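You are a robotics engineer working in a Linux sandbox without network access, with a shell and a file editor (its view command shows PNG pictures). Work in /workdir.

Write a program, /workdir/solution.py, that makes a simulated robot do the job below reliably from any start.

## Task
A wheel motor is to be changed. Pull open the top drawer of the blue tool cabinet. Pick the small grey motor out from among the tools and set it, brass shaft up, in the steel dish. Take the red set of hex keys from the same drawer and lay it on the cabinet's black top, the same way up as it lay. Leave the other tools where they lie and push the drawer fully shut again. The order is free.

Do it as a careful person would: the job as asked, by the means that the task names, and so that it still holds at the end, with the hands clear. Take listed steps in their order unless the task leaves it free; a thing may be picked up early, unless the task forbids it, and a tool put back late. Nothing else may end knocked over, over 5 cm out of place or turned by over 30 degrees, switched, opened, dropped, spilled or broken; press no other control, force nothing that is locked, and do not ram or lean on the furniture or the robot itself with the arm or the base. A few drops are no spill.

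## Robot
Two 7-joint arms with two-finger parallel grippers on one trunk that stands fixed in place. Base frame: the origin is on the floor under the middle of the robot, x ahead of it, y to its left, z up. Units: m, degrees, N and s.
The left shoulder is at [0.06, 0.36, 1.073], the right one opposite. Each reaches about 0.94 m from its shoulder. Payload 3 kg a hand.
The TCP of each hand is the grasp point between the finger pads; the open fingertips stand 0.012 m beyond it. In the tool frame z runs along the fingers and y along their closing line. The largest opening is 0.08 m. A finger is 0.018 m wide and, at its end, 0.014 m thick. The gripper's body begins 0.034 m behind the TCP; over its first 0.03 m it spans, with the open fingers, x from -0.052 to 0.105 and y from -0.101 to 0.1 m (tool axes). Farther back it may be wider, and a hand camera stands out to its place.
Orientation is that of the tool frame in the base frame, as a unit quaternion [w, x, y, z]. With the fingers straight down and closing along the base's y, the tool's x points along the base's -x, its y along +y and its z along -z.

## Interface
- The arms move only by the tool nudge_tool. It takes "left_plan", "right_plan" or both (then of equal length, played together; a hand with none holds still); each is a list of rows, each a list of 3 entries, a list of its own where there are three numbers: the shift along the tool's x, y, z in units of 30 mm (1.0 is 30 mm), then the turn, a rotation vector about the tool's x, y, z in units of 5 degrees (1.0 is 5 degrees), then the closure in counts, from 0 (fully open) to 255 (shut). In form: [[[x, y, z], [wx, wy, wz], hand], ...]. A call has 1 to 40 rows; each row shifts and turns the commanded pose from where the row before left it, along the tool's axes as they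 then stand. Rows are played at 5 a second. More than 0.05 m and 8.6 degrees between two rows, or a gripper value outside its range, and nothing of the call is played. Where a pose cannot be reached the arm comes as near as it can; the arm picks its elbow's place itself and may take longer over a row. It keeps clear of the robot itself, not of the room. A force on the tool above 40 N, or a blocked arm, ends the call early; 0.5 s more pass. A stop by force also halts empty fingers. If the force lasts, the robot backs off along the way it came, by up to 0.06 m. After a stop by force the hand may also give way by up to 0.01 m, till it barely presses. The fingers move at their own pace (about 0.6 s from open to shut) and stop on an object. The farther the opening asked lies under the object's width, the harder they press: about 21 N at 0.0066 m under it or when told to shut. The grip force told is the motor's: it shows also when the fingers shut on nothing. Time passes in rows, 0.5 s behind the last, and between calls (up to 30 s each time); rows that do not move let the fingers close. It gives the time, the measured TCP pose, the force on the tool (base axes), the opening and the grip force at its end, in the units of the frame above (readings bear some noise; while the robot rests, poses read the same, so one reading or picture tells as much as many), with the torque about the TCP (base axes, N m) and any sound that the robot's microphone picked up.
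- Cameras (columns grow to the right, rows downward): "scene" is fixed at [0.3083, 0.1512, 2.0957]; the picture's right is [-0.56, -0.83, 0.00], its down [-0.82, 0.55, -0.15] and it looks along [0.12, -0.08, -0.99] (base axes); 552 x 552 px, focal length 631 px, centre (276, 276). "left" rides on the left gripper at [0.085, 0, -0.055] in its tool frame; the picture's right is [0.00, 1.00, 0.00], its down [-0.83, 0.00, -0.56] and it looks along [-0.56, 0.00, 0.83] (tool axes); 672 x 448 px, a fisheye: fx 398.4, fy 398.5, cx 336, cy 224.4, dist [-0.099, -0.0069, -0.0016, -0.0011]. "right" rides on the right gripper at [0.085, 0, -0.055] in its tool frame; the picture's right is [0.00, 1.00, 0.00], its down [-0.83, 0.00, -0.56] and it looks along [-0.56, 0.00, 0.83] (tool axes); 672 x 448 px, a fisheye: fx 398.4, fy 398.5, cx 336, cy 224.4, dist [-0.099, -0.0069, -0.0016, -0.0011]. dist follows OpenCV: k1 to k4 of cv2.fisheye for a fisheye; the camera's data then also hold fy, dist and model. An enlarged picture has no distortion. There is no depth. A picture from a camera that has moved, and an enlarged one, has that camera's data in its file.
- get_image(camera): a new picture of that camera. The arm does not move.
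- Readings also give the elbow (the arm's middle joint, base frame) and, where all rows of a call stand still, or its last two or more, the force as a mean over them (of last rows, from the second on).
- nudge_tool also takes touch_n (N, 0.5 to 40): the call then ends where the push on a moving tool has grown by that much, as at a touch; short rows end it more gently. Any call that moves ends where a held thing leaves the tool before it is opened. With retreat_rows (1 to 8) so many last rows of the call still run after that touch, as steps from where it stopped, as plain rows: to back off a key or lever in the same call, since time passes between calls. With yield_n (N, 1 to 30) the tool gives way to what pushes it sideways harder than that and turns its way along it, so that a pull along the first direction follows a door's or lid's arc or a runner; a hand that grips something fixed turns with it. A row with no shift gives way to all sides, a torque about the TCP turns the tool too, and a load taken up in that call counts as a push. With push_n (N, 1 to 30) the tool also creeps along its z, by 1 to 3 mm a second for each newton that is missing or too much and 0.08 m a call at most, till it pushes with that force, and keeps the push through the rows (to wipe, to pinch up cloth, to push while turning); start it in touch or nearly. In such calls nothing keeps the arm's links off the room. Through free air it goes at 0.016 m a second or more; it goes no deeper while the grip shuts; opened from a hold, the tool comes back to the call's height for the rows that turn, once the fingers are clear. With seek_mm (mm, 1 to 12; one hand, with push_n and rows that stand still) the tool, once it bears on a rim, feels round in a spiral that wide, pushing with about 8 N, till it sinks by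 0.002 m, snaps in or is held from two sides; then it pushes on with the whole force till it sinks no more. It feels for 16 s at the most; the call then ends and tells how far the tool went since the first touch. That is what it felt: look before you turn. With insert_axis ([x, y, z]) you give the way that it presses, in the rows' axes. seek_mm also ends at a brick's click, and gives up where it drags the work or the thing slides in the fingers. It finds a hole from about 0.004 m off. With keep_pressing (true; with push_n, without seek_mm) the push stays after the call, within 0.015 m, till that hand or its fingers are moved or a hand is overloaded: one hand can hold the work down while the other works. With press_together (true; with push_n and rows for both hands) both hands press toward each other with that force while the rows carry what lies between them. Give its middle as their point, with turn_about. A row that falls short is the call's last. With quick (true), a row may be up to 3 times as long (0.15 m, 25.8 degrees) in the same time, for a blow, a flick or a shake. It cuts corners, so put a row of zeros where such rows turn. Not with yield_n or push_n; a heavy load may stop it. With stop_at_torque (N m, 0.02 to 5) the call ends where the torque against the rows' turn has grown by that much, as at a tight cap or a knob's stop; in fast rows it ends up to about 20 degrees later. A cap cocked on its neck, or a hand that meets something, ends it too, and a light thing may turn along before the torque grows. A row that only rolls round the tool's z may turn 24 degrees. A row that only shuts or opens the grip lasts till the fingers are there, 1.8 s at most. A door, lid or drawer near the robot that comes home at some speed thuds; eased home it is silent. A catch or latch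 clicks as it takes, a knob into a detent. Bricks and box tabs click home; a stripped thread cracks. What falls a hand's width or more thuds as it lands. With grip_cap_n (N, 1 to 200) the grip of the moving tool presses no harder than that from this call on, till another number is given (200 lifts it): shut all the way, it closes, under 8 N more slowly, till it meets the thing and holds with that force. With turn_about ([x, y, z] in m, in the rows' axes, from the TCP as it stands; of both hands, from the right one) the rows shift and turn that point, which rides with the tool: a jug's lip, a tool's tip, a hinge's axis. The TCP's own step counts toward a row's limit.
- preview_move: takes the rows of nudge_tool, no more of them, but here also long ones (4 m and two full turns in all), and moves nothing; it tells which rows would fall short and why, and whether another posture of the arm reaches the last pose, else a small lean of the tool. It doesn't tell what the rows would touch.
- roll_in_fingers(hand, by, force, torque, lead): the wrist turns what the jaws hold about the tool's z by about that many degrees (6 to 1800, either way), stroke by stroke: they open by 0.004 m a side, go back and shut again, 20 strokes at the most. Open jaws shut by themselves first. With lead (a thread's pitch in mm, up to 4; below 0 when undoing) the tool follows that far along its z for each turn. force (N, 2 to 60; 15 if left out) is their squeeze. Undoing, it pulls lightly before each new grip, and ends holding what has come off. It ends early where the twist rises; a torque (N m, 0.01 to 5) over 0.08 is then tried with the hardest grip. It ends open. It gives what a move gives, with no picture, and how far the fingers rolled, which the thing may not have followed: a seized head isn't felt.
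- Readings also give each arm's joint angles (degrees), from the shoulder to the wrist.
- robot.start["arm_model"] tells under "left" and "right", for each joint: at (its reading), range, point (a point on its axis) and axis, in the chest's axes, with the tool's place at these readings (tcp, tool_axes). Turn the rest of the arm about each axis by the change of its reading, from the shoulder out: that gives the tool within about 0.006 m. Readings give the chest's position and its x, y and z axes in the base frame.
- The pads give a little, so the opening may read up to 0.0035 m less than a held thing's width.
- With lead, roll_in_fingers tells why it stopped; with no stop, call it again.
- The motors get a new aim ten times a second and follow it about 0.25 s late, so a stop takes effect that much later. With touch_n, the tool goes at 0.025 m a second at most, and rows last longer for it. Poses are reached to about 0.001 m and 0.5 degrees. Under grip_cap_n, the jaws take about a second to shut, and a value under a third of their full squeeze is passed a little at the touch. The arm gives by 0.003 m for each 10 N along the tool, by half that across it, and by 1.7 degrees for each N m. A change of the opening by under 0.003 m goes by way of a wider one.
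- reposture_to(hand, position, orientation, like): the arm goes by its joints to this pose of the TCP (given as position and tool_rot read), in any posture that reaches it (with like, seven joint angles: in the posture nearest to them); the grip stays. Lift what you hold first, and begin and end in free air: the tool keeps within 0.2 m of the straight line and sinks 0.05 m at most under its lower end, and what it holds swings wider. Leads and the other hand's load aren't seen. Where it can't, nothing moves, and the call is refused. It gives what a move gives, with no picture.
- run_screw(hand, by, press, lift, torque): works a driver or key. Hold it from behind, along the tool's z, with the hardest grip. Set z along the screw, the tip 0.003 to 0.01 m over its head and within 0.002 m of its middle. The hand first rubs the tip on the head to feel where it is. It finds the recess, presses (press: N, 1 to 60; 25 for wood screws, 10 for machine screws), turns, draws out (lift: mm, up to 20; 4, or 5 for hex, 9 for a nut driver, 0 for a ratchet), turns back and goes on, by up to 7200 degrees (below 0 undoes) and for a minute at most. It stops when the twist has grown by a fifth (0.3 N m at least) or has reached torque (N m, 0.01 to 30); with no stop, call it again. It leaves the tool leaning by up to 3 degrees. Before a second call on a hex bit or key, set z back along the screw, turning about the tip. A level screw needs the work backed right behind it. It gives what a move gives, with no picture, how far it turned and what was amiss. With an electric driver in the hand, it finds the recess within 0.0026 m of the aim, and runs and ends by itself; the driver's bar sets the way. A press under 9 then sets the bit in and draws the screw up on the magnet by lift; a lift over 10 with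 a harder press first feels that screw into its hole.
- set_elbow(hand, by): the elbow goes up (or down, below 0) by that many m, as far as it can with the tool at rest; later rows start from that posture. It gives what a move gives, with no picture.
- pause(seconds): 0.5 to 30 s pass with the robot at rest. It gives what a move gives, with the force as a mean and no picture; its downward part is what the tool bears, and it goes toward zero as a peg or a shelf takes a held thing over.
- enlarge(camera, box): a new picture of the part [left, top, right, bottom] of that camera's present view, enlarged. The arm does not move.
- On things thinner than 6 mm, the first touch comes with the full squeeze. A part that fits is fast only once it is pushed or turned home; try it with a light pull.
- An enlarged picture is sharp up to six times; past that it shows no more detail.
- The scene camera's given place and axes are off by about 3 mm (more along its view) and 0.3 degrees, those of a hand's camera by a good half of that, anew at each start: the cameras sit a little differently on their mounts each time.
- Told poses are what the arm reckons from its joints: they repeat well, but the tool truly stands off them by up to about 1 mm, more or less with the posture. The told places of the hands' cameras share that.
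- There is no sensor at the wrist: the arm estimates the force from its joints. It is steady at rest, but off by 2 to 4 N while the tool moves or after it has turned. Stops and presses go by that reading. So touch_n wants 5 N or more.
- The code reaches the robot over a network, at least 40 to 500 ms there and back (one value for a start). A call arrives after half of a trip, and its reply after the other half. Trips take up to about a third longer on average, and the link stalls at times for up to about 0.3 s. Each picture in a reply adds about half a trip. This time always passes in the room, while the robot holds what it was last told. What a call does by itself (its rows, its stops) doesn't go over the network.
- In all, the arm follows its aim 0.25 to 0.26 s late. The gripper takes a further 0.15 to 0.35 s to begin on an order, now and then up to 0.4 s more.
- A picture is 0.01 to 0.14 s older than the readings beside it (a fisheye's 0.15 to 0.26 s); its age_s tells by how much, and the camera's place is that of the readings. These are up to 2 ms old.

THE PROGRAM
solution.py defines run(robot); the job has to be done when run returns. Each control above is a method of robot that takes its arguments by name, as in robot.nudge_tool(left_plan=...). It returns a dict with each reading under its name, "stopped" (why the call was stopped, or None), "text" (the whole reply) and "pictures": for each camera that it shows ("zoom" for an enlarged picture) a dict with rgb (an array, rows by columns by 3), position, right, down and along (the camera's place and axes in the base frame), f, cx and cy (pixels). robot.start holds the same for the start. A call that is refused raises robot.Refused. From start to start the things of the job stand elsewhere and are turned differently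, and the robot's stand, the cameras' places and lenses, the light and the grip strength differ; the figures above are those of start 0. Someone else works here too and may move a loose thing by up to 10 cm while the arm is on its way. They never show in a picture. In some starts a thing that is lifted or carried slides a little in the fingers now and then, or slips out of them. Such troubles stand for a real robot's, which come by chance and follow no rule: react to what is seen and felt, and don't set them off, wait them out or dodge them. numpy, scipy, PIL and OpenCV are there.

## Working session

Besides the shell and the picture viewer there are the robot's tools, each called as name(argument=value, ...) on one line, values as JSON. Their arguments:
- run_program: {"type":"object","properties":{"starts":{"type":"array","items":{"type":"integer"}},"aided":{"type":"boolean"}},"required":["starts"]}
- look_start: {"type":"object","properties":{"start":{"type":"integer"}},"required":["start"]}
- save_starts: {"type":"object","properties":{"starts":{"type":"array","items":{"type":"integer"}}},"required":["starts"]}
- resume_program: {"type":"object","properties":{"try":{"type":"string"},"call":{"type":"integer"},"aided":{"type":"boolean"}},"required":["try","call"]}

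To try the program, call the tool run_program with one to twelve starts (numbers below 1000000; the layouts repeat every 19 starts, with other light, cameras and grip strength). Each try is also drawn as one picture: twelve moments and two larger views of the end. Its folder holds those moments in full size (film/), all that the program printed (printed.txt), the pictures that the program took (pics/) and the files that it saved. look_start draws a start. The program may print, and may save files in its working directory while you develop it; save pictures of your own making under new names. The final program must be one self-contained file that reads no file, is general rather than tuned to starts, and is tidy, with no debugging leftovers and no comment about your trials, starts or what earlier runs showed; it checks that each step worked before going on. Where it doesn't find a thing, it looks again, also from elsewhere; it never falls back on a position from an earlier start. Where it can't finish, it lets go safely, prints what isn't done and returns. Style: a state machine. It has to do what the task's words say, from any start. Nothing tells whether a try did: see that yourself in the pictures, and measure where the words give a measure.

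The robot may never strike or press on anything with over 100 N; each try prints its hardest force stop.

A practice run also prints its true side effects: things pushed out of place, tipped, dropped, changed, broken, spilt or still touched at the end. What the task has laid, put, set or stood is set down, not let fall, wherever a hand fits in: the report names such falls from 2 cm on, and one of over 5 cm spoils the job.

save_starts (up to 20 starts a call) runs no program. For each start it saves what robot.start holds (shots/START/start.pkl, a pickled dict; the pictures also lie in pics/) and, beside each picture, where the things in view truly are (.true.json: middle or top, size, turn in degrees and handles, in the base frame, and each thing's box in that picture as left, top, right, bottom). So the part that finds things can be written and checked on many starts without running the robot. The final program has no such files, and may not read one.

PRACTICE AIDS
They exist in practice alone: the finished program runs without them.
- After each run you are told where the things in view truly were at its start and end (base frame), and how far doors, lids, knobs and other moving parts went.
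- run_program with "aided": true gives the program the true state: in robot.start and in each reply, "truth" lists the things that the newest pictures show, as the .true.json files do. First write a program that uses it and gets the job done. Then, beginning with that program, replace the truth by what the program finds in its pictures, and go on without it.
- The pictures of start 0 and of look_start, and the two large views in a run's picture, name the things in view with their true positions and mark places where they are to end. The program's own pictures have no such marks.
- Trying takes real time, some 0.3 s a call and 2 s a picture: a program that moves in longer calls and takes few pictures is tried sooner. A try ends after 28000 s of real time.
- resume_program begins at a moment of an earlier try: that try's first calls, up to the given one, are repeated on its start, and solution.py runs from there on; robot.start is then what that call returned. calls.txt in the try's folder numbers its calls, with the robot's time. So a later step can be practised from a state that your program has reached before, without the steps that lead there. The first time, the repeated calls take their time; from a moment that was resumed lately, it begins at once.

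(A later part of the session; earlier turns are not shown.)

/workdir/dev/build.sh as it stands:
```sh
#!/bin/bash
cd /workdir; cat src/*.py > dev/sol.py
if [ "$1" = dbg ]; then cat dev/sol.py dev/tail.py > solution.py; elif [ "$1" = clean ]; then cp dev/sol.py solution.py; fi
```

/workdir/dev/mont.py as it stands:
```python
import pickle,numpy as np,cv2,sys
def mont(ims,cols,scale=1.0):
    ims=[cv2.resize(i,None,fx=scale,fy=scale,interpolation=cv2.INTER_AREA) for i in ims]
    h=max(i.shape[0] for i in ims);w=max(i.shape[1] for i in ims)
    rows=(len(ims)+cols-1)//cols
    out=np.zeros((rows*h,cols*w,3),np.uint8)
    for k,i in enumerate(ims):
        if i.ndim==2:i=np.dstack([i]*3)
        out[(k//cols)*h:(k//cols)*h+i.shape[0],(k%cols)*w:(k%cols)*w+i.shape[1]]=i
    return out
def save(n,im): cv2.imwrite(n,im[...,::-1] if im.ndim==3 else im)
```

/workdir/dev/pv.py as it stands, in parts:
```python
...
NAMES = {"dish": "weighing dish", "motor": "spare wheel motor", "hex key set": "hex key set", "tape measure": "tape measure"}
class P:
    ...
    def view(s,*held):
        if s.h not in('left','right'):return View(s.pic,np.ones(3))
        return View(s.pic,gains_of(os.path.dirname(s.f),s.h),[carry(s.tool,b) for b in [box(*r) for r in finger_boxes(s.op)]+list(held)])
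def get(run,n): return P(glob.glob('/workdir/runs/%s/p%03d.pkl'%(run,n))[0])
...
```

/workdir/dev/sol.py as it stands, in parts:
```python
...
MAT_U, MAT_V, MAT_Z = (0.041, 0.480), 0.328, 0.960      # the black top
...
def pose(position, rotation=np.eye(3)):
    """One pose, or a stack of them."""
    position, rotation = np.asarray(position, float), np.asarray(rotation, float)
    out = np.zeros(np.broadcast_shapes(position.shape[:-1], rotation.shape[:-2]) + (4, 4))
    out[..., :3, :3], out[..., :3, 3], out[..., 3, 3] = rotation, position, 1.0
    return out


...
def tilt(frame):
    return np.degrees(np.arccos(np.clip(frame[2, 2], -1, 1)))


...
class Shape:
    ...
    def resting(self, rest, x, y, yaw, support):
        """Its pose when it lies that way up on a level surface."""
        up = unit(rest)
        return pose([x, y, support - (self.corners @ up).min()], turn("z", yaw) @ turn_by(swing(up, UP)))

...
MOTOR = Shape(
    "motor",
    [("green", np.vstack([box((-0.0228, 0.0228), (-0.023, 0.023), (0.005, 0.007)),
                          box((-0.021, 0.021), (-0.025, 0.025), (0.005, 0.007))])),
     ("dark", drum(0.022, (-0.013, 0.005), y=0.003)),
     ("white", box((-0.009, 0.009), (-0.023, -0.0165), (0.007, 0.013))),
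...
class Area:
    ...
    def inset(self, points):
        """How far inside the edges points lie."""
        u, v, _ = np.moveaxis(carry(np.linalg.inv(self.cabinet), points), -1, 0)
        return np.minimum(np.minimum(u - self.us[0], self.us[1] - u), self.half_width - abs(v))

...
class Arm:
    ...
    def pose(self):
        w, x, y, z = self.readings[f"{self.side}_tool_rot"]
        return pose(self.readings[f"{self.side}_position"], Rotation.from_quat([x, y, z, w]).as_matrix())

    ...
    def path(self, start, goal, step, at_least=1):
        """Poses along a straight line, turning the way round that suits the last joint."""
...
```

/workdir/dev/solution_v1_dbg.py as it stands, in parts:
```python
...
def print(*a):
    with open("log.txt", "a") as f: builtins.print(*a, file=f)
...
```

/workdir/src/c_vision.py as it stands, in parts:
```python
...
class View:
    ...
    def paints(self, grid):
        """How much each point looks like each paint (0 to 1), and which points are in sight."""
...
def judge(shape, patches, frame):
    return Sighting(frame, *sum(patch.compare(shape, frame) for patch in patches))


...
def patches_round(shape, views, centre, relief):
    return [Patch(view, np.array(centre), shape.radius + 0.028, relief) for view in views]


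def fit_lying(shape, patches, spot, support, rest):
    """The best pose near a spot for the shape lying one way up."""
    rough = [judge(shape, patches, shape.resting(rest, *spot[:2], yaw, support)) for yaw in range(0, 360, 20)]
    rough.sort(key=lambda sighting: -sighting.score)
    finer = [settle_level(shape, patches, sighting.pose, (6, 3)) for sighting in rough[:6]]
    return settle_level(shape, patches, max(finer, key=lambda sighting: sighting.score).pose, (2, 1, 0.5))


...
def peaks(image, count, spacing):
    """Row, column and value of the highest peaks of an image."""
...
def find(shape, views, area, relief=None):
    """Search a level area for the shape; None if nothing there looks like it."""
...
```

```bash
cd /workdir && cat src/g_plan.py
```

```text
# ---------------------------------------------------------------- choosing grasps and places

DETOUR = 6.0  # cost of setting a part down on the way, to take it again


@dataclass
class Choice:
    """A pose for a hand, at which it takes a part or sets it down."""
    arm: Arm
    tool: np.ndarray
    cost: float
    hold: np.ndarray = None     # the part's pose in the tool frame
    width: float = 0.0          # of the part between the fingers
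    opening: float = 0.0        # of the fingers to get round it
    final: bool = True          # whether a part set down there is where it should be

    @property
    def hover(self):
        """The pose over it at which a loaded hand is clear of things on the top."""
        return at_height(self.tool, max(CLEAR_Z, self.tool[2, 3] + 0.06))


def crowding(relief, tools, points, floor=0.0):
    """Cost of tool poses for how near these points come to things above a floor.

    It is infinite where they run into anything tall; low things may be brushed at a price."""
    costs, split = [], max(floor + 0.03, TOOLS_Z)
    for first in range(0, len(tools), 250):
        placed = carry(tools[first:first + 250], points)
        tall, low = relief.clearance(placed, split), relief.clearance(placed, floor + 0.002, split)
        costs.append(np.where(tall > 0.002, 4 * ramp(tall, 0.010, 0.002) ** 2, np.inf) + 8 * ramp(low, 0.006, -0.010))
    return np.concatenate(costs)


def grasp_poses(part, frame, axis, point, side, skew, pitch):
    """Variants of one way to take the part, with their costs."""
    offsets, rises, rolls = box(np.linspace(-1, 1, 5), (0.004, 0.008, 0.012, 0.015), (-8, -4, 0, 4, 8)).T
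    closing = turn("z", skew) @ (side * frame[:3, axis])
    across = unit(np.cross(UP, closing))
    level = np.column_stack([across, closing, np.cross(across, closing)])
    spread = carry(frame, part.corners) - carry(frame, point)
    play, lift = 0.6 * (np.ptp(spread @ across) / 2 - 0.014), max(spread[:, 2].max() - 0.035, 0.0)
    tools = pose(carry(frame, point) + np.outer(offsets * play, across) + np.outer(lift + rises, UP),
                 level @ turn("x", rolls[:, None]) @ turn("y", pitch))
    costs = (0.8 * offsets ** 2 + 1.2 * ramp(rises, 0.004, 0.015) ** 2 + 0.2 * abs(rolls)
             + (pitch / 35) ** 2 + 0.13 * abs(skew))
    return tools, costs


def grasps(arms, part, frame, relief, skews, pitches, failed):
    """The best variant of each way to take the part, for each arm that can."""
    floor = carry(frame, part.corners)[:, 2].min()
    low, high = part.corners.min(0) - 0.004, part.corners.max(0) + 0.004
    ways = []
    for (rank, (axis, width, point)), side, skew, pitch in product(enumerate(part.grips), (1, -1), skews, pitches):
        if abs(frame[2, axis]) > 0.4:
            continue
        opening = min((width + 0.018 * abs(np.sin(np.radians(skew)))) / np.cos(np.radians(skew)) + 0.015, FULL_OPENING)
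        fingers = finger_points(opening)
        tools, costs = grasp_poses(part, frame, axis, point, side, skew, pitch)
        hand = carry(np.linalg.inv(frame) @ tools, HAND)
        costs += 0.5 * rank + crowding(relief, tools, HAND) + crowding(relief, tools, fingers, floor)
        costs += sum(3.0 * near(tools, tool, 0.02, 25) for tool in failed)
        costs[((hand > low) & (hand < high)).all(2).any(1)] = np.inf
        costs[carry(tools, np.vstack([fingers, HAND]))[..., 2].min(1) < floor + 0.003] = np.inf
        best = np.argmin(costs)
        if np.isfinite(costs[best]):
            ways.append((tools[best], costs[best], squared(tools[best], frame, axis), width, opening))
    for arm in arms if ways else ():
        tools = np.array([way[0] for way in ways])
        strains = np.maximum(arm.solve(tools)[1], arm.solve(at_height(tools, CLEAR_Z))[1])
        for (tool, cost, *rest), strain in zip(ways, strains):
            if np.isfinite(strain):
                yield Choice(arm, tool, cost + strain + gap(tool, arm.pose)[1] / 400, *rest)


def squared(tool, frame, axis):
    """The part's pose in the tool frame once the fingers have turned that axis of it into line."""
    hold = np.linalg.inv(tool) @ frame
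    closing = hold[:3, axis] * np.sign(hold[1, axis])
    return pose(hold[:3, 3], turn_by(swing(closing, [0.0, 1.0, 0.0])) @ hold[:3, :3])


def free_spot(arm, scene, relief):
    """A place on the front half of the top, with room all round it and in easy reach; and its cost."""
    spots = replace(scene.top, us=(0.10, 0.22)).grid(MAT_Z, 0.01).reshape(-1, 3)
    room = np.min([relief.clearance(spots[:, None], RIM_Z, limit=0.12), scene.top.inset(spots) + 0.03,
                   relief.clearance(spots[:, None], CLEAR_Z, limit=0.2) - 0.04], 0)
    costs = 25 * (0.12 - room) + ramp(np.linalg.norm(spots - arm.shoulder, axis=1), 0.65, 0.85)
    return spots[np.argmin(costs)], costs.min()


def set_down_at(spots, up, grasp, part, like, scene, relief):
    """The best way to rest a held part that way up on one of these spots (the first is preferred), or None."""
    arm = grasp.arm
    yaws = range(0, 360, 15)
    frames = np.array([part.resting(up, spot[0], spot[1], yaw, scene.top.support(spot))
                       for spot in spots for yaw in yaws])
    tools = frames @ np.linalg.inv(grasp.hold)
    if carry(tools[0], np.vstack([finger_points(grasp.opening), HAND]))[:, 2].min() < MAT_Z + 0.002:
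        return None
    costs = np.repeat(np.arange(len(spots)), len(yaws)) + gap(tools, like)[1] / 150
    costs += np.maximum(arm.solve(tools)[1], arm.solve(shifted(tools, 0.08 * UP))[1])
    costs += 6 * ramp(180 - tilt(tools[0]), 45, 90)
    usable = np.isfinite(costs)
    if not usable.any():
        return None
    tools, costs = tools[usable], costs[usable] + crowding(relief, tools[usable], HAND)
    costs += 3 * ramp(relief.clearance(carry(tools, HAND), CLEAR_Z), 0.035, 0.005)
    best = np.argmin(costs)
    return Choice(arm, tools[best], costs[best]) if np.isfinite(costs[best]) else None


def ways_to_right(part, now, wanted):
    """Ways up in which to set a tipped part down next, with their costs. Left leaning, it settles by itself."""
    back, needed = unit(swing(wanted, now)), part.regrasps(now, wanted)
    for lean in (0, 15, 30):
        yield turn_by(lean * back) @ wanted, (lean / 18) ** 2
    for rest in part.rests:
        if needed > part.regrasps(rest, wanted) == part.regrasps(now, rest) == 1:
            yield rest, DETOUR
    yield now, needed * DETOUR + 3


def choose_place(grasp, part, like, scene, relief):
    """Where to set a held part down: at its goal, or else on the top for another grasp; None if nowhere."""
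    now, tipped = scene.way_up(part), scene.is_tipped(part)
    if part is MOTOR and DISH in scene.poses and not tipped:
        middle = scene.poses[DISH][:3, 3]
        nearer = middle + 0.01 * unit((grasp.arm.shoulder - middle) * [1, 1, 0])
        place = set_down_at([middle, nearer], now, grasp, part, like, scene, relief)
        if place is not None:
            return place
    spot, spot_cost = free_spot(grasp.arm, scene, relief)
    final, places = part is KEYS and not tipped, []
    for up, cost in ways_to_right(part, now, scene.ways_up[part]) if tipped else [(now, 0.0)]:
        place = set_down_at([spot], up, grasp, part, like, scene, relief)
        if place is not None:
            places.append(replace(place, cost=place.cost + spot_cost + cost + DETOUR * (not final), final=final))
    return min(places, key=lambda one: one.cost, default=None)


def choose_grasp(arms, part, scene, failed):
    """The grasp that is cheapest together with its set-down, or None."""
    relief, tipped = scene.relief(without=part), scene.is_tipped(part)
    pitches = range(-60, 61, 10) if tipped or failed else range(-40, 41, 10)
    best, least = None, np.inf
    for skews in ((0,), (-10, 10), (-20, 20), (-30, 30)):
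        if least < 1.0 + 0.13 * skews[-1] + 3 * DETOUR * tipped:
            break
        found = grasps(arms, part, scene.poses[part], relief, skews, pitches, failed)
        for grasp in sorted(found, key=lambda one: one.cost):
            if grasp.cost >= least:
                break
            place = choose_place(grasp, part, grasp.tool, scene, relief)
            if place is not None and grasp.cost + place.cost < least:
                best, least = grasp, grasp.cost + place.cost
    return best


def route(arm, start, goal, scene, relief):
    """Poses for carrying a part toward the top: low, not over other tools, and turned in good time."""
    (u0, _, _), (_, v1, _) = scene.local([start[:3, 3], goal[:3, 3]])

    def way(lane, u):
        bends = [(u, lane, 0.0)] * int(u0 < 0) + [(0.06, lane, 0.0)]
        corners = np.vstack([start[:2, 3], carry(scene.cabinet, bends)[:, :2], goal[:2, 3]])
        return corners, np.append(0, np.cumsum(np.linalg.norm(np.diff(corners, axis=0), axis=1)))

    def along(corners, lengths, marks, z):
        return np.column_stack([*(np.interp(marks, lengths, values) for values in corners.T), np.full(len(marks), z)])

    def risk(corners, lengths):
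        track = along(corners, lengths, np.arange(0, lengths[-1] + 0.005, 0.01), TRAY_Z + 0.01)[:, None]
        tools, tall = (ramp(relief.clearance(track, z, PANEL_Z, 0.1), 0.09, 0.0) for z in (TRAY_Z, WALL_Z))
        return (1 + 2 * tools + 4 * tall + 20 * ramp(relief.clearance(track, CLEAR_Z, limit=0.2), 0.15, 0.1)).sum()

    lanes = np.arange(-TRAY_V + 0.04, TRAY_V - 0.03, 0.02)
    crossings = pose(carry(scene.cabinet, box((0.06,), lanes, (CLEAR_Z,))), goal[:3, :3])
    lanes = np.append(lanes[arm.solve(crossings)[1] < 1.2], v1)
    corners, lengths = min((way(lane, u0 + ahead) for lane, ahead in product(lanes, (-0.04, 0.0, 0.04, 0.08))),
                           key=lambda one: risk(*one))
    turns = arm.path(start, pose(start[:3, 3], goal[:3, :3]), STEADY, at_least=int(lengths[-2] / STEADY) + 2)
    spots = along(corners, lengths, np.linspace(0, lengths[-2], len(turns) + 1), 0.0)
    spots[:, 2] = np.interp(scene.local(spots)[:, 0], (-0.20, -0.11), (goal[2, 3] - 0.06, goal[2, 3]))
    return [*pose(spots, np.array([start, *turns])[:, :3, :3]), goal]


def way_round(arm, goal, scene, relief):
    """Poses that lead to a goal, drawing back to turn the hand where tall things are in its way."""
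    def room(poses):
        return relief.clearance(carry(np.array(poses), HAND), HIGH_Z).min()

    wanted = min(room([arm.aim, goal]), 0.02) - 0.002
    for back, aside in product((0.0, 0.04, 0.08, 0.12, 0.16), (0.0, -1.0, 1.0)):
        offset = scene.cabinet[:3, :3] @ [-back, aside * back, 0.0]
        stops = [arm.aim, shifted(arm.aim, offset), shifted(goal, offset), goal] if back else [arm.aim, goal]
        if all(room(arm.path(start, end, 0.015)) >= wanted for start, end in zip(stops, stops[1:])):
            return stops[1:]
    raise Trouble("something tall is in the way")


def choose_viewpoint(arm, target, like, relief):
    """A pose from which the hand's camera sees a point from near by, as steeply as it can."""
    yaws, slants = box(range(0, 360, 15), (0, 20, 40, 50)).T
    rotations = np.array([hand_rotation(yaw, slant - 22) for yaw, slant in zip(yaws, slants)])
    tools = pose(target - rotations @ (CAMERA + turn("y", -22) @ UP * 0.25), rotations)
    costs = slants / 15 + gap(tools, like)[1] / 100 + arm.solve(tools)[1]
    costs[relief.clearance(carry(tools, HAND)) < 0.04] = np.inf
    if not np.isfinite(costs).any():
        raise Trouble("no viewpoint is within reach")
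    return tools[np.argmin(costs)]
```

```bash
cd /workdir && cat src/h_job.py; cat dev/tail.py
```

```text
# ---------------------------------------------------------------- the job

# Where the hand goes to look (u, v toward its own side, z, lean): round by round, twice
# over the open drawer and once over the top.
OUTLOOKS = ((((-0.15, -0.04, 1.20, -20), (-0.15, 0.14, 1.20, -20)), (-0.03, 0.06, 1.25, 15)),
            (((-0.08, 0.18, 1.13, 35), (-0.08, -0.08, 1.13, 35)), (0.05, -0.10, 1.20, 30)),
            (((-0.10, -0.12, 1.13, 0), (-0.10, 0.20, 1.13, 0)), (0.03, 0.20, 1.20, 35)))


class State(Enum):
    FIND_CABINET = auto()
    FEEL_HANDLE = auto()
    OPEN_DRAWER = auto()
    SURVEY = auto()
    CHOOSE = auto()
    INSPECT = auto()
    TAKE = auto()
    CARRY = auto()
    ALIGN = auto()
    SET_DOWN = auto()
    PUT_BACK = auto()
    SHUT_DRAWER = auto()
    RECOVER = auto()
    FINISH = auto()


class Job:
    """Each state is the method of its name; it checks its own work and returns the next state."""

    def __init__(self, robot):
        self.robot = robot
        readings = dict(robot.start)
        self.arms = [Arm(robot, readings, side) for side in ("right", "left")]
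        self.arm = self.arms[0]     # the one at work; the other is parked
        self.scene = None
        self.part = self.grasp = self.place = None
        self.gripped = False        # whether the fingers were last shut on the part
        self.laid = set()           # parts that were set down, and did not fall, where they are
        self.failed_grasps = []
        self.failed_state = None
        self.tries = Counter()

    def run(self):
        state = State.FIND_CABINET
        while state is not None:
            self.tries[state] += 1
            try:
                state = getattr(self, state.name.lower())()
            except (Trouble, self.robot.Refused) as trouble:
                print(f"{state.name}: {trouble}")
                if state is not State.RECOVER:
                    self.failed_state = state
                state = State.RECOVER if self.tries[State.RECOVER] < 25 else State.FINISH

    @property
    def holding(self):
        return self.gripped and self.arm.opening > 0.002

    @property
    def drawer_is_shut(self):
        return self.scene.travel < 0.003

    # ---- shared moves

    def park(self, arm):
        arm.move(pose(arm.shoulder + [0.22, 0.30 * arm.outward, 0.2], hand_rotation(55 * arm.outward, 0)))
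        arm.untwist()

    def stand_ready(self, arm):
        """Bring this hand, fingers down, before the robot, and the other out of its way."""
        if arm is not self.arm:
            self.park(self.arm)
            self.arm = arm
        arm.move(pose([0.45, 0.12 * arm.outward, 1.2], FINGERS_DOWN))
        arm.untwist(tolerance=12)

    def come_down_to(self, goal, height):
        """Go over a pose at that height or more, then down to it."""
        over = at_height(goal, max(goal[2, 3], height))
        self.arm.move(*way_round(self.arm, over, self.scene, self.scene.relief()), goal)

    def withdraw(self):
        """Straight up, back from over the top if need be, and up again."""
        arm = self.arm
        goals = [at_height(arm.aim, max(arm.aim[2, 3], CLEAR_Z))]
        u = self.scene.local(arm.aim[:3, 3])[0]
        goals.append(at_height(shifted(goals[0], -max(u, 0) * self.scene.cabinet[:3, 0]), max(arm.aim[2, 3], HIGH_Z)))
        arm.move(goals[0], arm.within_reach(goals[1]), step=STEADY)
        arm.untwist()

    def overlook(self, u, v, z, lean):
        """Take a picture from high over the cabinet."""
        arm = self.arm
        arm.closure = 0
        arm.move(arm.within_reach(self.scene.cabinet @ pose([u, v * arm.outward, z], hand_rotation(0, lean))))
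        return arm.look()

    def at_handle(self, u, z=LIP_Z):
        """The right hand level before the handle's lip, one finger above the other."""
        v = np.clip(self.scene.local([0.0, HANDLE_LANE_Y, 0.0])[1], -0.2, 0.2)
        return self.scene.cabinet @ pose([u, v, z], turn("y", -85) @ hand_rotation(90, 0))

    def go_before_handle(self, opening):
        self.stand_ready(self.arms[0])
        self.arm.grip(opening)
        u = -self.scene.travel - 0.035
        self.arm.move(self.at_handle(-0.06, HIGH_Z), self.at_handle(u, 1.08))
        self.arm.move(self.at_handle(u), step=STEADY)

    def leave_handle(self):
        u = max(self.scene.local(self.arm.aim[:3, 3])[0] - 0.035, -PULL - 0.035)
        self.arm.move(self.at_handle(u, self.arm.aim[2, 3]), step=GENTLE)
        self.arm.move(self.at_handle(u, 1.08), self.at_handle(-0.06, HIGH_Z))
        self.stand_ready(self.arm)

    def fingertip_u(self):
        """Where the shut fingertips were when they felt a touch; the hand has given way since."""
        return self.scene.local(carry(self.arm.pose, (FINGERTIP + GIVE) * UP))[0]

    def check_hold(self):
        if not self.holding:
            raise Trouble(f"the {self.part.name} is not in the hand")

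    def let_go(self):
        arm = self.arm
        arm.grip(arm.opening + 0.012)
        self.gripped = False
        top = carry(arm.aim @ self.grasp.hold, self.part.corners)[:, 2].max()
        arm.move(at_height(arm.aim, top + 0.035), step=GENTLE)
        self.withdraw()

    # ---- states

    def find_cabinet(self):
        self.park(self.arms[1])
        for x, y in ((0.50, 0.06), (0.40, -0.08), (0.40, 0.18), (0.58, -0.05)):
            self.arm.move(pose([x, y, 1.27], hand_rotation(0, 5)))
            cabinet = find_cabinet(self.arm.look())
            if cabinet is not None:
                self.scene = Scene(cabinet)
                return State.FEEL_HANDLE
        return State.FINISH

    def feel_handle(self):
        """Touch the shut drawer, to know exactly where shut is."""
        self.go_before_handle(0.0)
        if not self.arm.feel(self.at_handle(0.005), force=7, step=0.0015):
            raise Trouble("the handle is not where it was seen")
        self.scene.cabinet = self.scene.cabinet @ pose([self.fingertip_u(), 0, 0])
        self.arm.move(self.at_handle(-0.035), step=GENTLE)
        return State.OPEN_DRAWER

    def open_drawer(self):
        arm = self.arm
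        arm.grip(0.06)
        arm.move(self.at_handle(0.003), step=0.012)
        arm.grip(0.0)
        if abs(arm.opening - LIP_HEIGHT) > 0.006:
            raise Trouble("the fingers did not get the handle")
        start, self.scene.travel = self.fingertip_u(), PULL
        arm.move(self.at_handle(0.003 - PULL), step=0.012)
        if abs(arm.opening - LIP_HEIGHT) > 0.006:
            raise Trouble("the handle slipped from the fingers")
        self.scene.travel = start - self.fingertip_u()
        arm.grip(0.06)
        self.leave_handle()
        return State.SURVEY

    def survey(self):
        """Find everything afresh, from more sides as long as there is any doubt."""
        top_views, tray_views = [], []
        for over_tray, over_top in OUTLOOKS:
            tray_views += [self.overlook(*outlook) for outlook in over_tray if not self.drawer_is_shut]
            top_views.append(self.overlook(*over_top))
            if self.scene.survey(top_views, tray_views):
                break
        return State.CHOOSE

    def choose(self):
        """Go on with the part that is easier to get at, or with the drawer if none is left."""
        scene = self.scene
        waiting = [part for part in (MOTOR, KEYS) if part in scene.poses and self.tries[part] < 12
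                   and not (part in self.laid and scene.is_placed(part))]
        options = [(part, choose_grasp(self.arms, part, scene, self.failed_grasps)) for part in waiting]
        options = [option for option in options if option[1] is not None]
        if options:
            self.part, self.grasp = min(options, key=lambda option: option[1].cost)
            self.tries[self.part] += 1
            return State.INSPECT
        return State.FINISH if self.drawer_is_shut or self.tries[State.SHUT_DRAWER] >= 4 else State.SHUT_DRAWER

    def inspect(self):
        """Look at the part from close by, and settle the grasp by that picture."""
        scene, part = self.scene, self.part
        if self.grasp.arm is not self.arm:
            self.stand_ready(self.grasp.arm)
        viewpoint = choose_viewpoint(self.arm, scene.poses[part][:3, 3], self.grasp.tool, scene.relief())
        self.come_down_to(viewpoint, 1.1)
        frame = scene.resight(part, self.arm.look())
        if frame is None:
            raise Trouble(f"the {part.name} is no longer there")
        scene.poses[part] = frame
        scene.ways_up.setdefault(part, scene.way_up(part))
        grasp = choose_grasp([self.arm], part, scene, self.failed_grasps)
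        self.grasp = grasp or self.grasp
        return State.TAKE

    def take(self):
        arm, scene, part, grasp = self.arm, self.scene, self.part, self.grasp
        self.failed_grasps.append(grasp.tool)
        self.come_down_to(shifted(grasp.tool, 0.075 * UP), 1.02)
        frame = scene.resight(part, arm.look())
        if frame is None or not near(frame, scene.poses[part], 0.008, 10):
            raise Trouble(f"the {part.name} is no longer there")
        arm.grip(grasp.opening)
        arm.feel(grasp.tool, step=0.004)
        if not near(arm.pose, grasp.tool, min(0.004 * len(self.failed_grasps) ** 2, 0.02), 3):
            raise Trouble(f"something is in the way to the {part.name}")
        self.laid.discard(part)
        arm.grip(0.0)
        for _ in range(4):
            if arm.opening > grasp.width + 0.001:  # held askew: each new grip turns it more into line
                arm.grip(arm.opening + 0.005)
                arm.grip(0.0)
        self.gripped = True
        self.check_hold()
        width = arm.opening
        self.failed_grasps.clear()
        self.tries[State.ALIGN] = 0
        arm.move(shifted(arm.aim, 0.02 * UP), step=GENTLE)
        self.check_hold()
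        if arm.opening < min(width, grasp.width) - 0.008:
            raise Trouble(f"the {part.name} is barely held")
        return State.CARRY

    def carry(self):
        arm, scene, part = self.arm, self.scene, self.part
        relief = scene.relief(without=part)
        self.place = choose_place(self.grasp, part, arm.aim, scene, relief)
        if self.place is None:
            raise Trouble(f"there is no way to set the {part.name} down")
        arm.move(*route(arm, arm.aim, self.place.hover, scene, relief))
        self.check_hold()
        return State.ALIGN

    def align(self):
        """Over the place, see how the key set sits in the fingers, or where the dish is now."""
        arm, scene, part, grasp = self.arm, self.scene, self.part, self.grasp
        if self.tries[State.ALIGN] > 4:
            raise Trouble(f"the {part.name} cannot be set down there")
        if part is KEYS:
            grasp.hold = fit_held(part, arm.look(), arm.pose, grasp.hold)
        elif self.place.final and not scene.sight_dish([arm.look(carry(grasp.hold, part.corners))]):
            raise Trouble("the dish is no longer there")
        self.check_hold()
        self.place = choose_place(grasp, part, arm.aim, scene, scene.relief(without=part))
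        return State.SET_DOWN if self.place and near(self.place.hover, arm.aim, 0.025, 35) else State.CARRY

    def set_down(self):
        """Lower the part until it touches, and let go only if that is at the right height."""
        arm, tool = self.arm, self.place.tool
        self.come_down_to(shifted(tool, 0.055 * UP), CLEAR_Z)
        touched = arm.feel(shifted(tool, -0.02 * UP), step=0.0035)
        self.check_hold()
        sunk = 0.016 if arm.opening > self.grasp.width - 0.008 else 0.04  # in the fingers, at the most
        if not touched or arm.pose[2, 3] > tool[2, 3] + sunk:
            arm.move(self.place.hover, step=STEADY)
            return State.ALIGN
        if self.place.final:
            self.laid.add(self.part)
        self.let_go()
        return State.SURVEY

    def put_back(self):
        """Set the held part down where it was taken."""
        arm, tool = self.arm, self.grasp.tool
        if not near(at_height(arm.aim, tool[2, 3]), tool, 0.005, 5):
            clear = at_height(arm.aim, max(arm.aim[2, 3], CLEAR_Z))
            arm.move(*route(arm, tool, clear, self.scene, self.scene.relief(without=self.part))[::-1])
        arm.feel(shifted(tool, -0.004 * UP), step=0.0035)
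        self.let_go()
        return State.SURVEY

    def shut_drawer(self):
        self.go_before_handle(0.0)
        arm = self.arm
        if not arm.feel(self.at_handle(-0.06), force=15, step=0.01):
            arm.feel(self.at_handle(0.0), force=22)
        self.scene.travel = -self.fingertip_u()
        self.leave_handle()
        return State.SURVEY if self.tries[State.SURVEY] else State.FEEL_HANDLE

    def recover(self):
        """Get the hand free and empty, then take the job up again where that makes sense."""
        arm, failed = self.arm, self.failed_state
        if failed is State.FIND_CABINET:
            return State.FIND_CABINET
        if failed in (State.FEEL_HANDLE, State.OPEN_DRAWER, State.SHUT_DRAWER):
            arm.grip(0.06)
            if arm.aim[2, 2] > -0.3:
                self.leave_handle()
            return {State.FEEL_HANDLE: State.FIND_CABINET, State.OPEN_DRAWER: State.SHUT_DRAWER,
                    State.SHUT_DRAWER: State.CHOOSE}[failed]
        if self.holding and failed is not State.PUT_BACK:
            return State.PUT_BACK
        if self.holding:
            arm.feel(at_height(arm.aim, TRAY_Z), step=0.004)
            self.let_go()
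        self.gripped = False
        self.withdraw()
        return State.SURVEY

    def finish(self):
        scene = self.scene
        with suppress(Trouble, self.robot.Refused):
            if self.holding:
                self.arm.feel(at_height(self.arm.aim, TRAY_Z), step=0.004)
                self.let_go()
            if self.arm.aim[2, 3] > CLEAR_Z:
                self.park(self.arm)
        if scene is None:
            print("Not done: the cabinet was not found.")
            return
        for done, what in ((scene.is_placed(MOTOR), "the motor does not stand shaft up in the dish"),
                           (scene.is_placed(KEYS), "the hex key set does not lie right way up on the top"),
                           (self.drawer_is_shut, "the drawer is not shut")):
            if not done:
                print(f"Not done: {what}.")


def run(robot):
    Job(robot).run()


# ======== development harness
import pickle, time, traceback
np.set_printoptions(precision=3, suppress=True, linewidth=200)
NAMES = {"dish": "weighing dish", "motor": "spare wheel motor", "hex key set": "hex key set", "tape measure": "tape measure"}
TRUTH = {}
import builtins
def print(*a):
    with open("log.txt", "a") as f: builtins.print(*a, file=f)
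class Proxy:
    def __init__(s, robot):
        s._r = robot; s.Refused = robot.Refused; s.n = 0
        s.start = {k: v for k, v in robot.start.items() if k != "truth"}
        s.last = {k: v for k, v in s.start.items() if k != "pictures"}; s.note(robot.start)
        pickle.dump(dict(robot.start), open("start.pkl", "wb"))
    def note(s, r):
        for t in r.get("truth") or []:
            old = TRUTH.get(t["name"]); TRUTH[t["name"]] = t
            if t["name"] in ("weighing dish", "spare wheel motor", "hex key set") and old and (np.linalg.norm(np.subtract(old["centre"], t["centre"])) > 0.0025 or abs(old["tilt"] - t["tilt"]) > 2):
                rel = ""
                for h in ("left", "right"):
                    w, x, y, z = s.last[h + "_tool_rot"]; R = Rotation.from_quat([x, y, z, w]).as_matrix()
                    d = (np.array(t["centre"]) - s.last[h + "_position"]) @ R
                    if np.linalg.norm(d) < 0.05: rel = "in hand %s" % np.round(d * 1000)
                print("        TRUE", t["name"][:7], t["centre"], "yaw", t["yaw"], "tilt", t["tilt"], rel or "FROM %s" % old["centre"])
    def __getattr__(s, name):
        f = getattr(s._r, name)
        def call(**k):
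            r = f(**k); s.n += 1
            s.last.update({a: b for a, b in r.items() if a not in ("pictures", "truth", "text")})
            if name in ("get_image", "enlarge"):
                print("    #%d" % s.n, name, k)
                pickle.dump(dict(r, readings=dict(s.last), known=dict(TRUTH)), open("p%03d.pkl" % s.n, "wb"))
            elif name == "pause": pass
            elif name == "preview_move":
                print("    #%d" % s.n, name, r["text"][:300])
            else:
                h = k.get("hand") or ("left" if "left_plan" in k else "right")
                w, x, y, z = r[h + "_tool_rot"]; R = Rotation.from_quat([x, y, z, w]).as_matrix()
                print("    #%d %.0fs %s %s n%d%s" % (s.n, r["time_s"], name[:5], h[0], len(k.get(h + "_plan", [])), " T%g" % k["touch_n"] if "touch_n" in k else ""),
                      r[h + "_position"], "ypr %.0f %.0f %.0f" % (wrapped(bearing(R[:, 1]) - 90), np.degrees(np.arcsin(-R[2, 0])), np.degrees(np.arcsin(R[2, 1]))),
                      "F", r[h + "_contact_force"], "op", r[h + "_opening"], r[h + "_grip_force"], "J", [int(round(a)) for a in r[h + "_joint angles"]],
                      ("STOP " + r["stopped"][:200]) if r["stopped"] else "", [(a, b) for a, b in r.items() if "sound" in a or "heard" in a] or "")
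            extra = [l for l in r["text"].split("\n") if ("short" in l or "near as" in l or "reach" in l)]
            if extra: print("NOTE", " / ".join(extra)[:250])
            s.note(r)
            return {a: b for a, b in r.items() if a != "truth"}
        return call

def errs(scene):
    out = []
    for shape, frame in scene.poses.items():
        t = TRUTH.get(NAMES[shape.name])
        if t: out.append("%s %s %.0f t%.0f/%d" % (shape.name[:4], np.round((frame[:2, 3] - t["centre"][:2]) * 1000), 0 if shape is DISH else wrapped(bearing(frame[:3, 0]) - t["yaw"]), tilt(frame), t["tilt"]))
        else: out.append("%s at %s t%.0f" % (shape.name[:4], frame[:3, 3], tilt(frame)))
    return " | ".join(out)

def traced(name):
    f = getattr(Job, name)
    def g(self):
        print("==", name); t0 = time.process_time()
        r = f(self)
        if name in ("survey", "inspect", "align"): print("  seen:", errs(self.scene), "cpu %.1f" % (time.process_time() - t0))
        if name in ("choose", "inspect") and self.grasp: print("  grasp:", self.part and self.part.name, self.grasp.arm.side, "cost %.1f" % self.grasp.cost, self.grasp.tool[:3, 3], "w", self.grasp.width, "op %.3f" % self.grasp.opening, "hold", self.grasp.hold[:3, 3])
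        if name in ("carry", "align") and self.place: print("  place:", self.place.tool[:3, 3], "cost %.1f" % self.place.cost)
        if name in ("find_cabinet", "feel_handle", "open_drawer", "survey", "shut_drawer") and "top tool cabinet drawer" in TRUTH:
            d = TRUTH["top tool cabinet drawer"]
            print("  cabinet err", np.round((self.scene.cabinet[:2, 3] - d["handles"][0][:2] - [d["now"], 0]) * 1000, 1), "yaw %.2f" % bearing(self.scene.cabinet[:3, 0]), "travel %.4f" % self.scene.travel, d["now"])
        return r
    setattr(Job, name, g)
for _s in State: traced(_s.name.lower())
_resight = settle_level
def run(robot):
    try:
        Job(Proxy(robot)).run()
    except Exception:
        print("CRASH", traceback.format_exc()); builtins.print("CRASH")
```

```bash
cd /workdir && grep -v '^    #.*nudge' runs/021_start25/log.txt | grep -v '^       \[' | cut -c1-220 | head -70; cat dev/pv.py
```

```text
== find_cabinet
    #2 6s repos l n0 [0.2801, 0.6597, 1.2724] ypr 55 -0 0 F [-0.9, 0.7, 2.3] op 0.08 0.1 J [-52, -32, -1, 120, -1, 92, 2]  
    #6 get_image {'camera': 'right'}
  cabinet err [-2.1 -4.4] yaw -0.07 travel 0.0000 0.0
== feel_handle
    #8 14s repos r n0 [0.45, -0.1205, 1.1999] ypr -0 -0 0 F [-1.2, -1.7, -0.2] op 0.08 0.1 J [31, -19, 0, 120, 0, 79, 32]  
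  cabinet err [-0.3 -4.4] yaw -0.07 travel 0.0000 -0.0
== open_drawer
  cabinet err [-0.  -4.4] yaw -0.07 travel 0.3608 0.3607
== survey
    #25 get_image {'camera': 'right'}
    #28 get_image {'camera': 'right'}
    #31 get_image {'camera': 'right'}
  seen: dish [-1. -2.] 0 t0/0 | hex  [-1. -2.] 1 t0/0 | moto [-2. -1.] 1 t0/0 | tape [-2. -1.] -0 t0/1 cpu 1.2
  cabinet err [-0.  -4.4] yaw -0.07 travel 0.3608 0.3607
== inspect
    #34 get_image {'camera': 'right'}
  seen: dish [-1. -2.] 0 t0/0 | hex  [ 1. -2.] 0 t0/0 | moto [-2. -1.] 1 t0/0 | tape [-2. -1.] -0 t0/1 cpu 0.9
  grasp: hex key set right cost 3.8 [ 0.49  -0.198  0.878] w 0.036 op 0.051 hold [0.01  0.    0.024]
== take
    #37 get_image {'camera': 'right'}
        TRUE hex key [0.491, -0.22, 0.886] yaw -88.0 tilt 0 in hand [10.  0. 23.]
== carry
        TRUE hex key [0.727, -0.241, 1.074] yaw 41.0 tilt 90 in hand [ 9.  0. 24.]
  place: [ 0.73  -0.254  1.036] cost 13.6
== align
    #44 get_image {'camera': 'right'}
  seen: dish [-1. -2.] 0 t0/0 | hex  [-236.   20.] -121 t0/90 | moto [-2. -1.] 1 t0/0 | tape [-2. -1.] -0 t0/1 cpu 0.1
  place: [ 0.73  -0.254  1.036] cost 13.0
== set_down
        TRUE hex key [0.728, -0.242, 1.069] yaw 32.0 tilt 90 in hand [ 9.  0. 23.]
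        TRUE hex key [0.728, -0.242, 1.013] yaw 26.0 tilt 90 in hand [ 9. -0. 23.]
== survey
    #52 get_image {'camera': 'right'}
    #55 get_image {'camera': 'right'}
    #58 get_image {'camera': 'right'}
    #61 get_image {'camera': 'right'}
    #64 get_image {'camera': 'right'}
    #67 get_image {'camera': 'right'}
    #70 get_image {'camera': 'right'}
    #73 get_image {'camera': 'right'}
    #76 get_image {'camera': 'right'}
  seen: dish [-2. -2.] 0 t0/0 | hex  [-3. -1.] -91 t90/90 | moto [-2. -2.] 1 t0/0 | tape [-2. -0.] 1 t0/1 cpu 31.1
  cabinet err [-0.  -4.4] yaw -0.07 travel 0.3608 0.3607
== inspect
    #79 get_image {'camera': 'right'}
  seen: dish [-2. -2.] 0 t0/0 | hex  [-0. -2.] -89 t90/90 | moto [-2. -2.] 1 t0/0 | tape [-2. -0.] 1 t0/1 cpu 1.4
  grasp: hex key set right cost 0.2 [ 0.728 -0.243  1.038] w 0.036 op 0.051 hold [-0.     0.     0.026]
== take
    #82 get_image {'camera': 'right'}
        TRUE hex key [0.728, -0.242, 1.032] yaw 136.0 tilt 90 in hand [-1. -0. 27.]
== carry
        TRUE hex key [0.728, -0.242, 1.072] yaw 171.0 tilt 90 in hand [-0.  0. 26.]
  place: [ 0.727 -0.243  1.038] cost 15.2
== align
    #89 get_image {'camera': 'right'}
  seen: dish [-2. -2.] 0 t0/0 | hex  [-0. -1.] 102 t90/90 | moto [-2. -2.] 1 t0/0 | tape [-2. -0.] 1 t0/1 cpu 0.1
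  place: [ 0.727 -0.243  1.038] cost 15.2
== set_down
        TRUE hex key [0.727, -0.243, 1.067] yaw -171.0 tilt 90 in hand [-0.  0. 26.]
        TRUE hex key [0.727, -0.242, 1.012] yaw 143.0 tilt 90 in hand [-1.  0. 27.]
    #95 193s repos r n0 [0.5976, -0.2428, 1.15] ypr 105 -0 0 F [-0.7, -0.7, -0.1] op 0.048 0.0 J [-8, -2, 20, 109, 1, 73, -93]  
== survey
    #99 get_image {'camera': 'right'}
    #102 get_image {'camera': 'right'}
    #105 get_image {'camera': 'right'}
    #108 get_image {'camera': 'right'}
    #111 get_image {'camera': 'right'}
    #114 get_image {'camera': 'right'}
    #117 get_image {'camera': 'right'}
import sys,pickle,glob;sys.path.insert(0,'/workdir/dev')
import sol;from sol import *
from mont import *
np.set_printoptions(precision=3,suppress=True,linewidth=200)
import os,functools
@functools.lru_cache(None)
def start_of(d):
    return pickle.load(open(d+'/start.pkl' if os.path.exists(d+'/start.pkl') else '/workdir/shots/%s/start.pkl'%d.split('start')[1],'rb'))
@functools.lru_cache(None)
def gains_of(d,h): return colour_gains(start_of(d)['pictures'][h])
NAMES = {"dish": "weighing dish", "motor": "spare wheel motor", "hex key set": "hex key set", "tape measure": "tape measure"}
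class P:
    def __init__(s,f):
        s.f=f;r=pickle.load(open(f,'rb'));(s.h,s.pic),=r['pictures'].items();s.T=dict(r['known']);s.T.update({t['name']:t for t in r.get('truth',[])});s.now={t['name'] for t in r.get('truth',[])};s.r=r['readings']
        if s.h in('left','right'):
            w,x,y,z=s.r[s.h+'_tool_rot'];s.tool=pose(s.r[s.h+'_position'],Rotation.from_quat([x,y,z,w]).as_matrix());s.op=s.r[s.h+'_opening'];s.holding=s.r[s.h+'_grip_force']>5 and s.op>0.02
        if 'top tool cabinet drawer' in s.T:
            d=s.T['top tool cabinet drawer'];s.scene=Scene(pose([d['handles'][0][0]+d['now'],d['handles'][0][1],0]));s.scene.travel=d['now']
    def view(s,*held):
        if s.h not in('left','right'):return View(s.pic,np.ones(3))
        return View(s.pic,gains_of(os.path.dirname(s.f),s.h),[carry(s.tool,b) for b in [box(*r) for r in finger_boxes(s.op)]+list(held)])
def get(run,n): return P(glob.glob('/workdir/runs/%s/p%03d.pkl'%(run,n))[0])
if __name__=='__main__':
    ims=[]
    for a in sys.argv[1:]:
        run,ns=a.split(':')
        for n in ns.split(','): ims.append(get(run,int(n)).pic['rgb'])
    save('/workdir/dev/m.png',mont(ims,min(3,len(ims)),0.7 if len(ims)>2 else 1))
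```

```bash
cd /workdir && grep -v '^    #.*nudge' runs/021_start25/log.txt | grep -v '^       \[' | grep -v get_image | cut -c1-200 | sed -n '55,400p' | grep -B45 -m1 CRASH; grep get_image runs/021_start25/log.txt | tail -9 | awk '{print $1}' | tr '\n' ' '
```

```text
  place: [ 0.727 -0.243  1.038] cost 15.2
== set_down
        TRUE hex key [0.728, -0.241, 1.068] yaw -133.0 tilt 90 in hand [-1. -0. 25.]
        TRUE hex key [0.728, -0.24, 1.013] yaw -146.0 tilt 90 in hand [-1.  0. 24.]
    #189 388s repos r n0 [0.5977, -0.2411, 1.1501] ypr 105 -0 0 F [-0.6, 0.3, 1.8] op 0.048 0.0 J [-8, -2, 20, 109, 1, 73, -93]  
== survey
  seen: dish [-1. -1.] 0 t0/0 | hex  [-4. -1.] 79 t90/90 | moto [-2. -2.] -0 t0/0 | tape [-1. -1.] 1 t0/1 cpu 25.6
  cabinet err [-0.  -4.4] yaw -0.07 travel 0.3608 0.3607
== inspect
  seen: dish [-1. -1.] 0 t0/0 | hex  [-4. -1.] 79 t90/90 | moto [-2.  0.] 1 t0/0 | tape [-1. -1.] 1 t0/1 cpu 1.5
  grasp: motor right cost 0.2 [ 0.406 -0.037  0.869] w 0.0455 op 0.060 hold [0.002 0.    0.004]
== take
        TRUE spare w [0.405, -0.036, 0.885] yaw -138.0 tilt 0 in hand [ 1. -0.  4.]
== carry
        TRUE spare w [0.727, -0.063, 1.052] yaw -135.0 tilt 0 in hand [ 2. -0.  4.]
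  place: [ 0.73  -0.065  0.977] cost 15.5
== align
  seen: dish [-1. -1.] 0 t0/0 | hex  [-4. -1.] 79 t90/90 | moto [-323.   28.] -3 t0/0 | tape [-1. -1.] 1 t0/1 cpu 0.1
  place: [ 0.73  -0.065  0.977] cost 15.5
== set_down
        TRUE spare w [0.727, -0.063, 1.029] yaw -135.0 tilt 0 in hand [ 2. -0.  4.]
        TRUE spare w [0.728, -0.064, 0.973] yaw -135.0 tilt 0 in hand [ 2. -0.  4.]
    #234 483s repos r n0 [0.5977, -0.0657, 1.1507] ypr -45 -10 0 F [-0.8, -0.7, -1.3] op 0.0577 0.0 J [24, 11, 2, 92, 9, 80, 69]  
== survey
  seen: dish [-2. -2.] 0 t0/0 | hex  [-3. -1.] 79 t90/90 | moto [-2. -1.] 0 t0/0 | tape [-2. -0.] 0 t0/1 cpu 35.4
  cabinet err [-0.  -4.4] yaw -0.07 travel 0.3608 0.3607
== inspect
    #264 558s repos r n0 [0.28, -0.6601, 1.273] ypr -55 0 0 F [-0.3, -0.2, 0.2] op 0.0797 0.0 J [-51, -32, -2, 120, -1, 92, 2]  
    #267 565s repos l n0 [0.4499, 0.1203, 1.1999] ypr 0 -0 -0 F [-0.7, -3.0, 2.5] op 0.08 0.1 J [32, -19, 0, 120, 0, 79, 31]  
  seen: dish [-2. -2.] 0 t0/0 | hex  [-3. -1.] 79 t90/90 | moto [-2. -0.] 0 t0/0 | tape [-2. -0.] 0 t0/1 cpu 1.2
  grasp: motor left cost 7.1 [ 0.725 -0.063  0.988] w 0.05 op 0.065 hold [-0.013  0.     0.007]
== take
        TRUE spare w [0.727, -0.062, 0.993] yaw -135.0 tilt 0 in hand [-12.   0.   9.]
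== carry
        TRUE spare w [0.728, -0.042, 1.054] yaw -117.0 tilt 87 in hand [-12.  -0.   8.]
  place: [ 0.732 -0.028  0.983] cost 7.3
== align
  seen: dish [-2. -2.] 0 t0/0 | hex  [-3. -1.] 79 t90/90 | moto [ -3. -21.] -18 t0/87 | tape [-2. -0.] 0 t0/1 cpu 0.1
  place: [ 0.732 -0.028  0.983] cost 6.7
== set_down
        TRUE spare w [0.729, -0.042, 1.037] yaw -117.0 tilt 87 in hand [-12.   0.   8.]
        TRUE spare w [0.73, -0.041, 0.983] yaw -115.0 tilt 87 in hand [-12.   1.   8.]
== survey
  seen: dish [ 3. -4.] 0 t0/0 | hex  [-0. -3.] -100 t90/90 | tape [-0. -2.] -1 t0/1 cpu 42.1
  cabinet err [-0.  -4.4] yaw -0.07 travel 0.3608 0.3607
CRASH Traceback (most recent call last):
#287 #290 #293 #296 #299 #302 #305 #308 #311 
```

```bash
cd /workdir && dev/build.sh && python dev/pv.py 021_start25:293,302,311
```

```text
(no output)
```

View /workdir/dev/m.png

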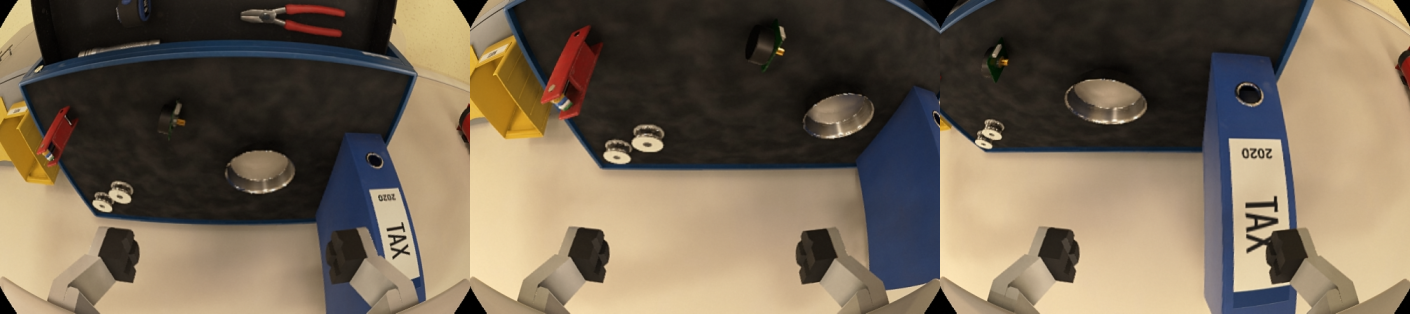

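```bash
cd /workdir && cat > dev/t12.py <<'E'
import sys;sys.path.insert(0,'/workdir/dev')
from pv import *
def show(run,ns,shape):
    ps=[get(run,n) for n in ns];views=[p.view() for p in ps];t=ps[-1].T[NAMES[shape.name]];print(run,ns,'true',t['centre'],t['yaw'],t['tilt'])
    sc=ps[0].scene;area=sc.top
    grid = area.grid(shape.resting(shape.rests[0], 0, 0, 0, area.z)[2, 3], cell=0.003)
    width = int(1.5 * shape.radius / 0.003) | 1
    disc = cv2.getStructuringElement(cv2.MORPH_ELLIPSE, (width, width)).astype(np.float32)
    heat = np.max([cv2.filter2D(view.paints(grid)[0][shape.pieces[0][0]], -1, disc / disc.sum(),borderType=cv2.BORDER_CONSTANT) for view in views], 0)
    heat = cv2.GaussianBlur(heat, (0, 0), width / 6) * (area.inset(grid) > 0.01)
    print([(grid[r,c].round(3).tolist(),round(v,3)) for r,c,v in peaks(heat,4,width)])
    patches=patches_round(shape,views,np.array(t['centre']),None)
    for rest in shape.rests:
        s=fit_lying(shape,patches,np.array(t['centre']),MAT_Z,rest)
        print(rest,'q %.2f merit %.1f area %.1f'%(s.quality,s.merit*1e4,s.area*1e4),((s.pose[:3,3]-t['centre'])*1e3).round(), [round(judge(shape,[p],s.pose).quality,2) for p in patches])
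    f=find(shape,views,area);print('find',f and (f.quality,f.pose[:3,3],tilt(f.pose)))
    return views,t
if __name__=='__main__':
    show('021_start25',(293,302,311),MOTOR)
E
python dev/t12.py; grep -n 'TUMBLED' runs/021_start15/log.txt; sed -n '/TUMBLED/,$p' runs/021_start15/log.txt | grep -v '^    #.*nudge' | cut -c1-170 | grep -B12 -A10 -m1 'no longer'
```

```text
021_start25 (293, 302, 311) true [0.729, -0.041, 0.982] -104.0 85
[([0.759, -0.067, 0.973], 0.449), ([0.741, -0.019, 0.973], 0.134), ([0.792, -0.028, 0.973], 0.075), ([0.846, -0.316, 0.973], 0.074)]
(0, 0, 1) q -0.36 merit -4.9 area 37.7 [ 9.  8. -9.] [np.float64(-0.44), np.float64(-0.38), np.float64(-0.07)]
(1, 0, 0.05) q 0.42 merit 3.8 area 21.6 [ 2. -3.  1.] [np.float64(0.4), np.float64(0.44), np.float64(0.42)]
(-1, 0, 0.05) q 0.22 merit 1.0 area 21.0 [ 9. -5.  1.] [np.float64(0.2), np.float64(0.27), np.float64(0.2)]
(0, -1, 0) q 0.10 merit 0.2 area 19.4 [ 6. -6.  3.] [np.float64(0.11), np.float64(0.12), np.float64(0.09)]
(0, 1, 0.33) q 0.06 merit 0.1 area 26.9 [2. 2. 0.] [np.float64(-0.1), np.float64(0.42), np.float64(0.08)]
(0.67, 0, -0.74) q -0.15 merit -0.2 area 9.9 [15. 18. -2.] [np.float64(-0.05), np.float64(-0.4), np.float64(-0.02)]
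(-0.67, 0, -0.74) q -0.18 merit -0.4 area 10.8 [ -1. -15.  -2.] [np.float64(-0.3), np.float64(-0.17), np.float64(-0.06)]
(0, -0.69, -0.73) q -0.05 merit -0.0 area 14.9 [ 9. 18.  0.] [np.float64(-0.1), np.float64(-0.45), np.float64(0.35)]
(0, 0.45, -0.89) q -0.29 merit -0.7 area 8.0 [ 36. -12.  -0.] [np.float64(-0.46), np.float64(-0.55), np.float64(0.25)]
find None
242:TUMBLED:
    #215 get_image {'camera': 'right'}
    #218 get_image {'camera': 'right'}
    #221 get_image {'camera': 'right'}
    #224 get_image {'camera': 'right'}
    #227 get_image {'camera': 'right'}
    #230 get_image {'camera': 'right'}
  seen: dish [-1. -2.] 0 t0/0 | hex  [3. 2.] 1 t0/90 | moto [ 1. -0.] -0 t87/85 | tape [-2.  1.] 2 t0/1 cpu 28.9
  cabinet err [0.2 0.2] yaw 0.03 travel 0.3609 0.3608
== choose
  grasp: hex key set right cost 0.2 [ 0.691 -0.237  0.978] w 0.036 op 0.051 hold [0.    0.    0.004]
== inspect
    #233 get_image {'camera': 'right'}
INSPECT: the hex key set is no longer there
== recover
    #235 511s repos r n0 [0.5485, -0.1801, 1.1497] ypr 75 -22 0 F [-1.6, -0.3, 0.0] op 0.0797 0.1 J [19, 2, 8, 103, -16, 90, -46]  
== survey
    #239 get_image {'camera': 'right'}
    #242 get_image {'camera': 'right'}
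    #245 get_image {'camera': 'right'}
    #248 get_image {'camera': 'right'}
    #251 get_image {'camera': 'right'}
    #254 get_image {'camera': 'right'}
    #257 get_image {'camera': 'right'}
```

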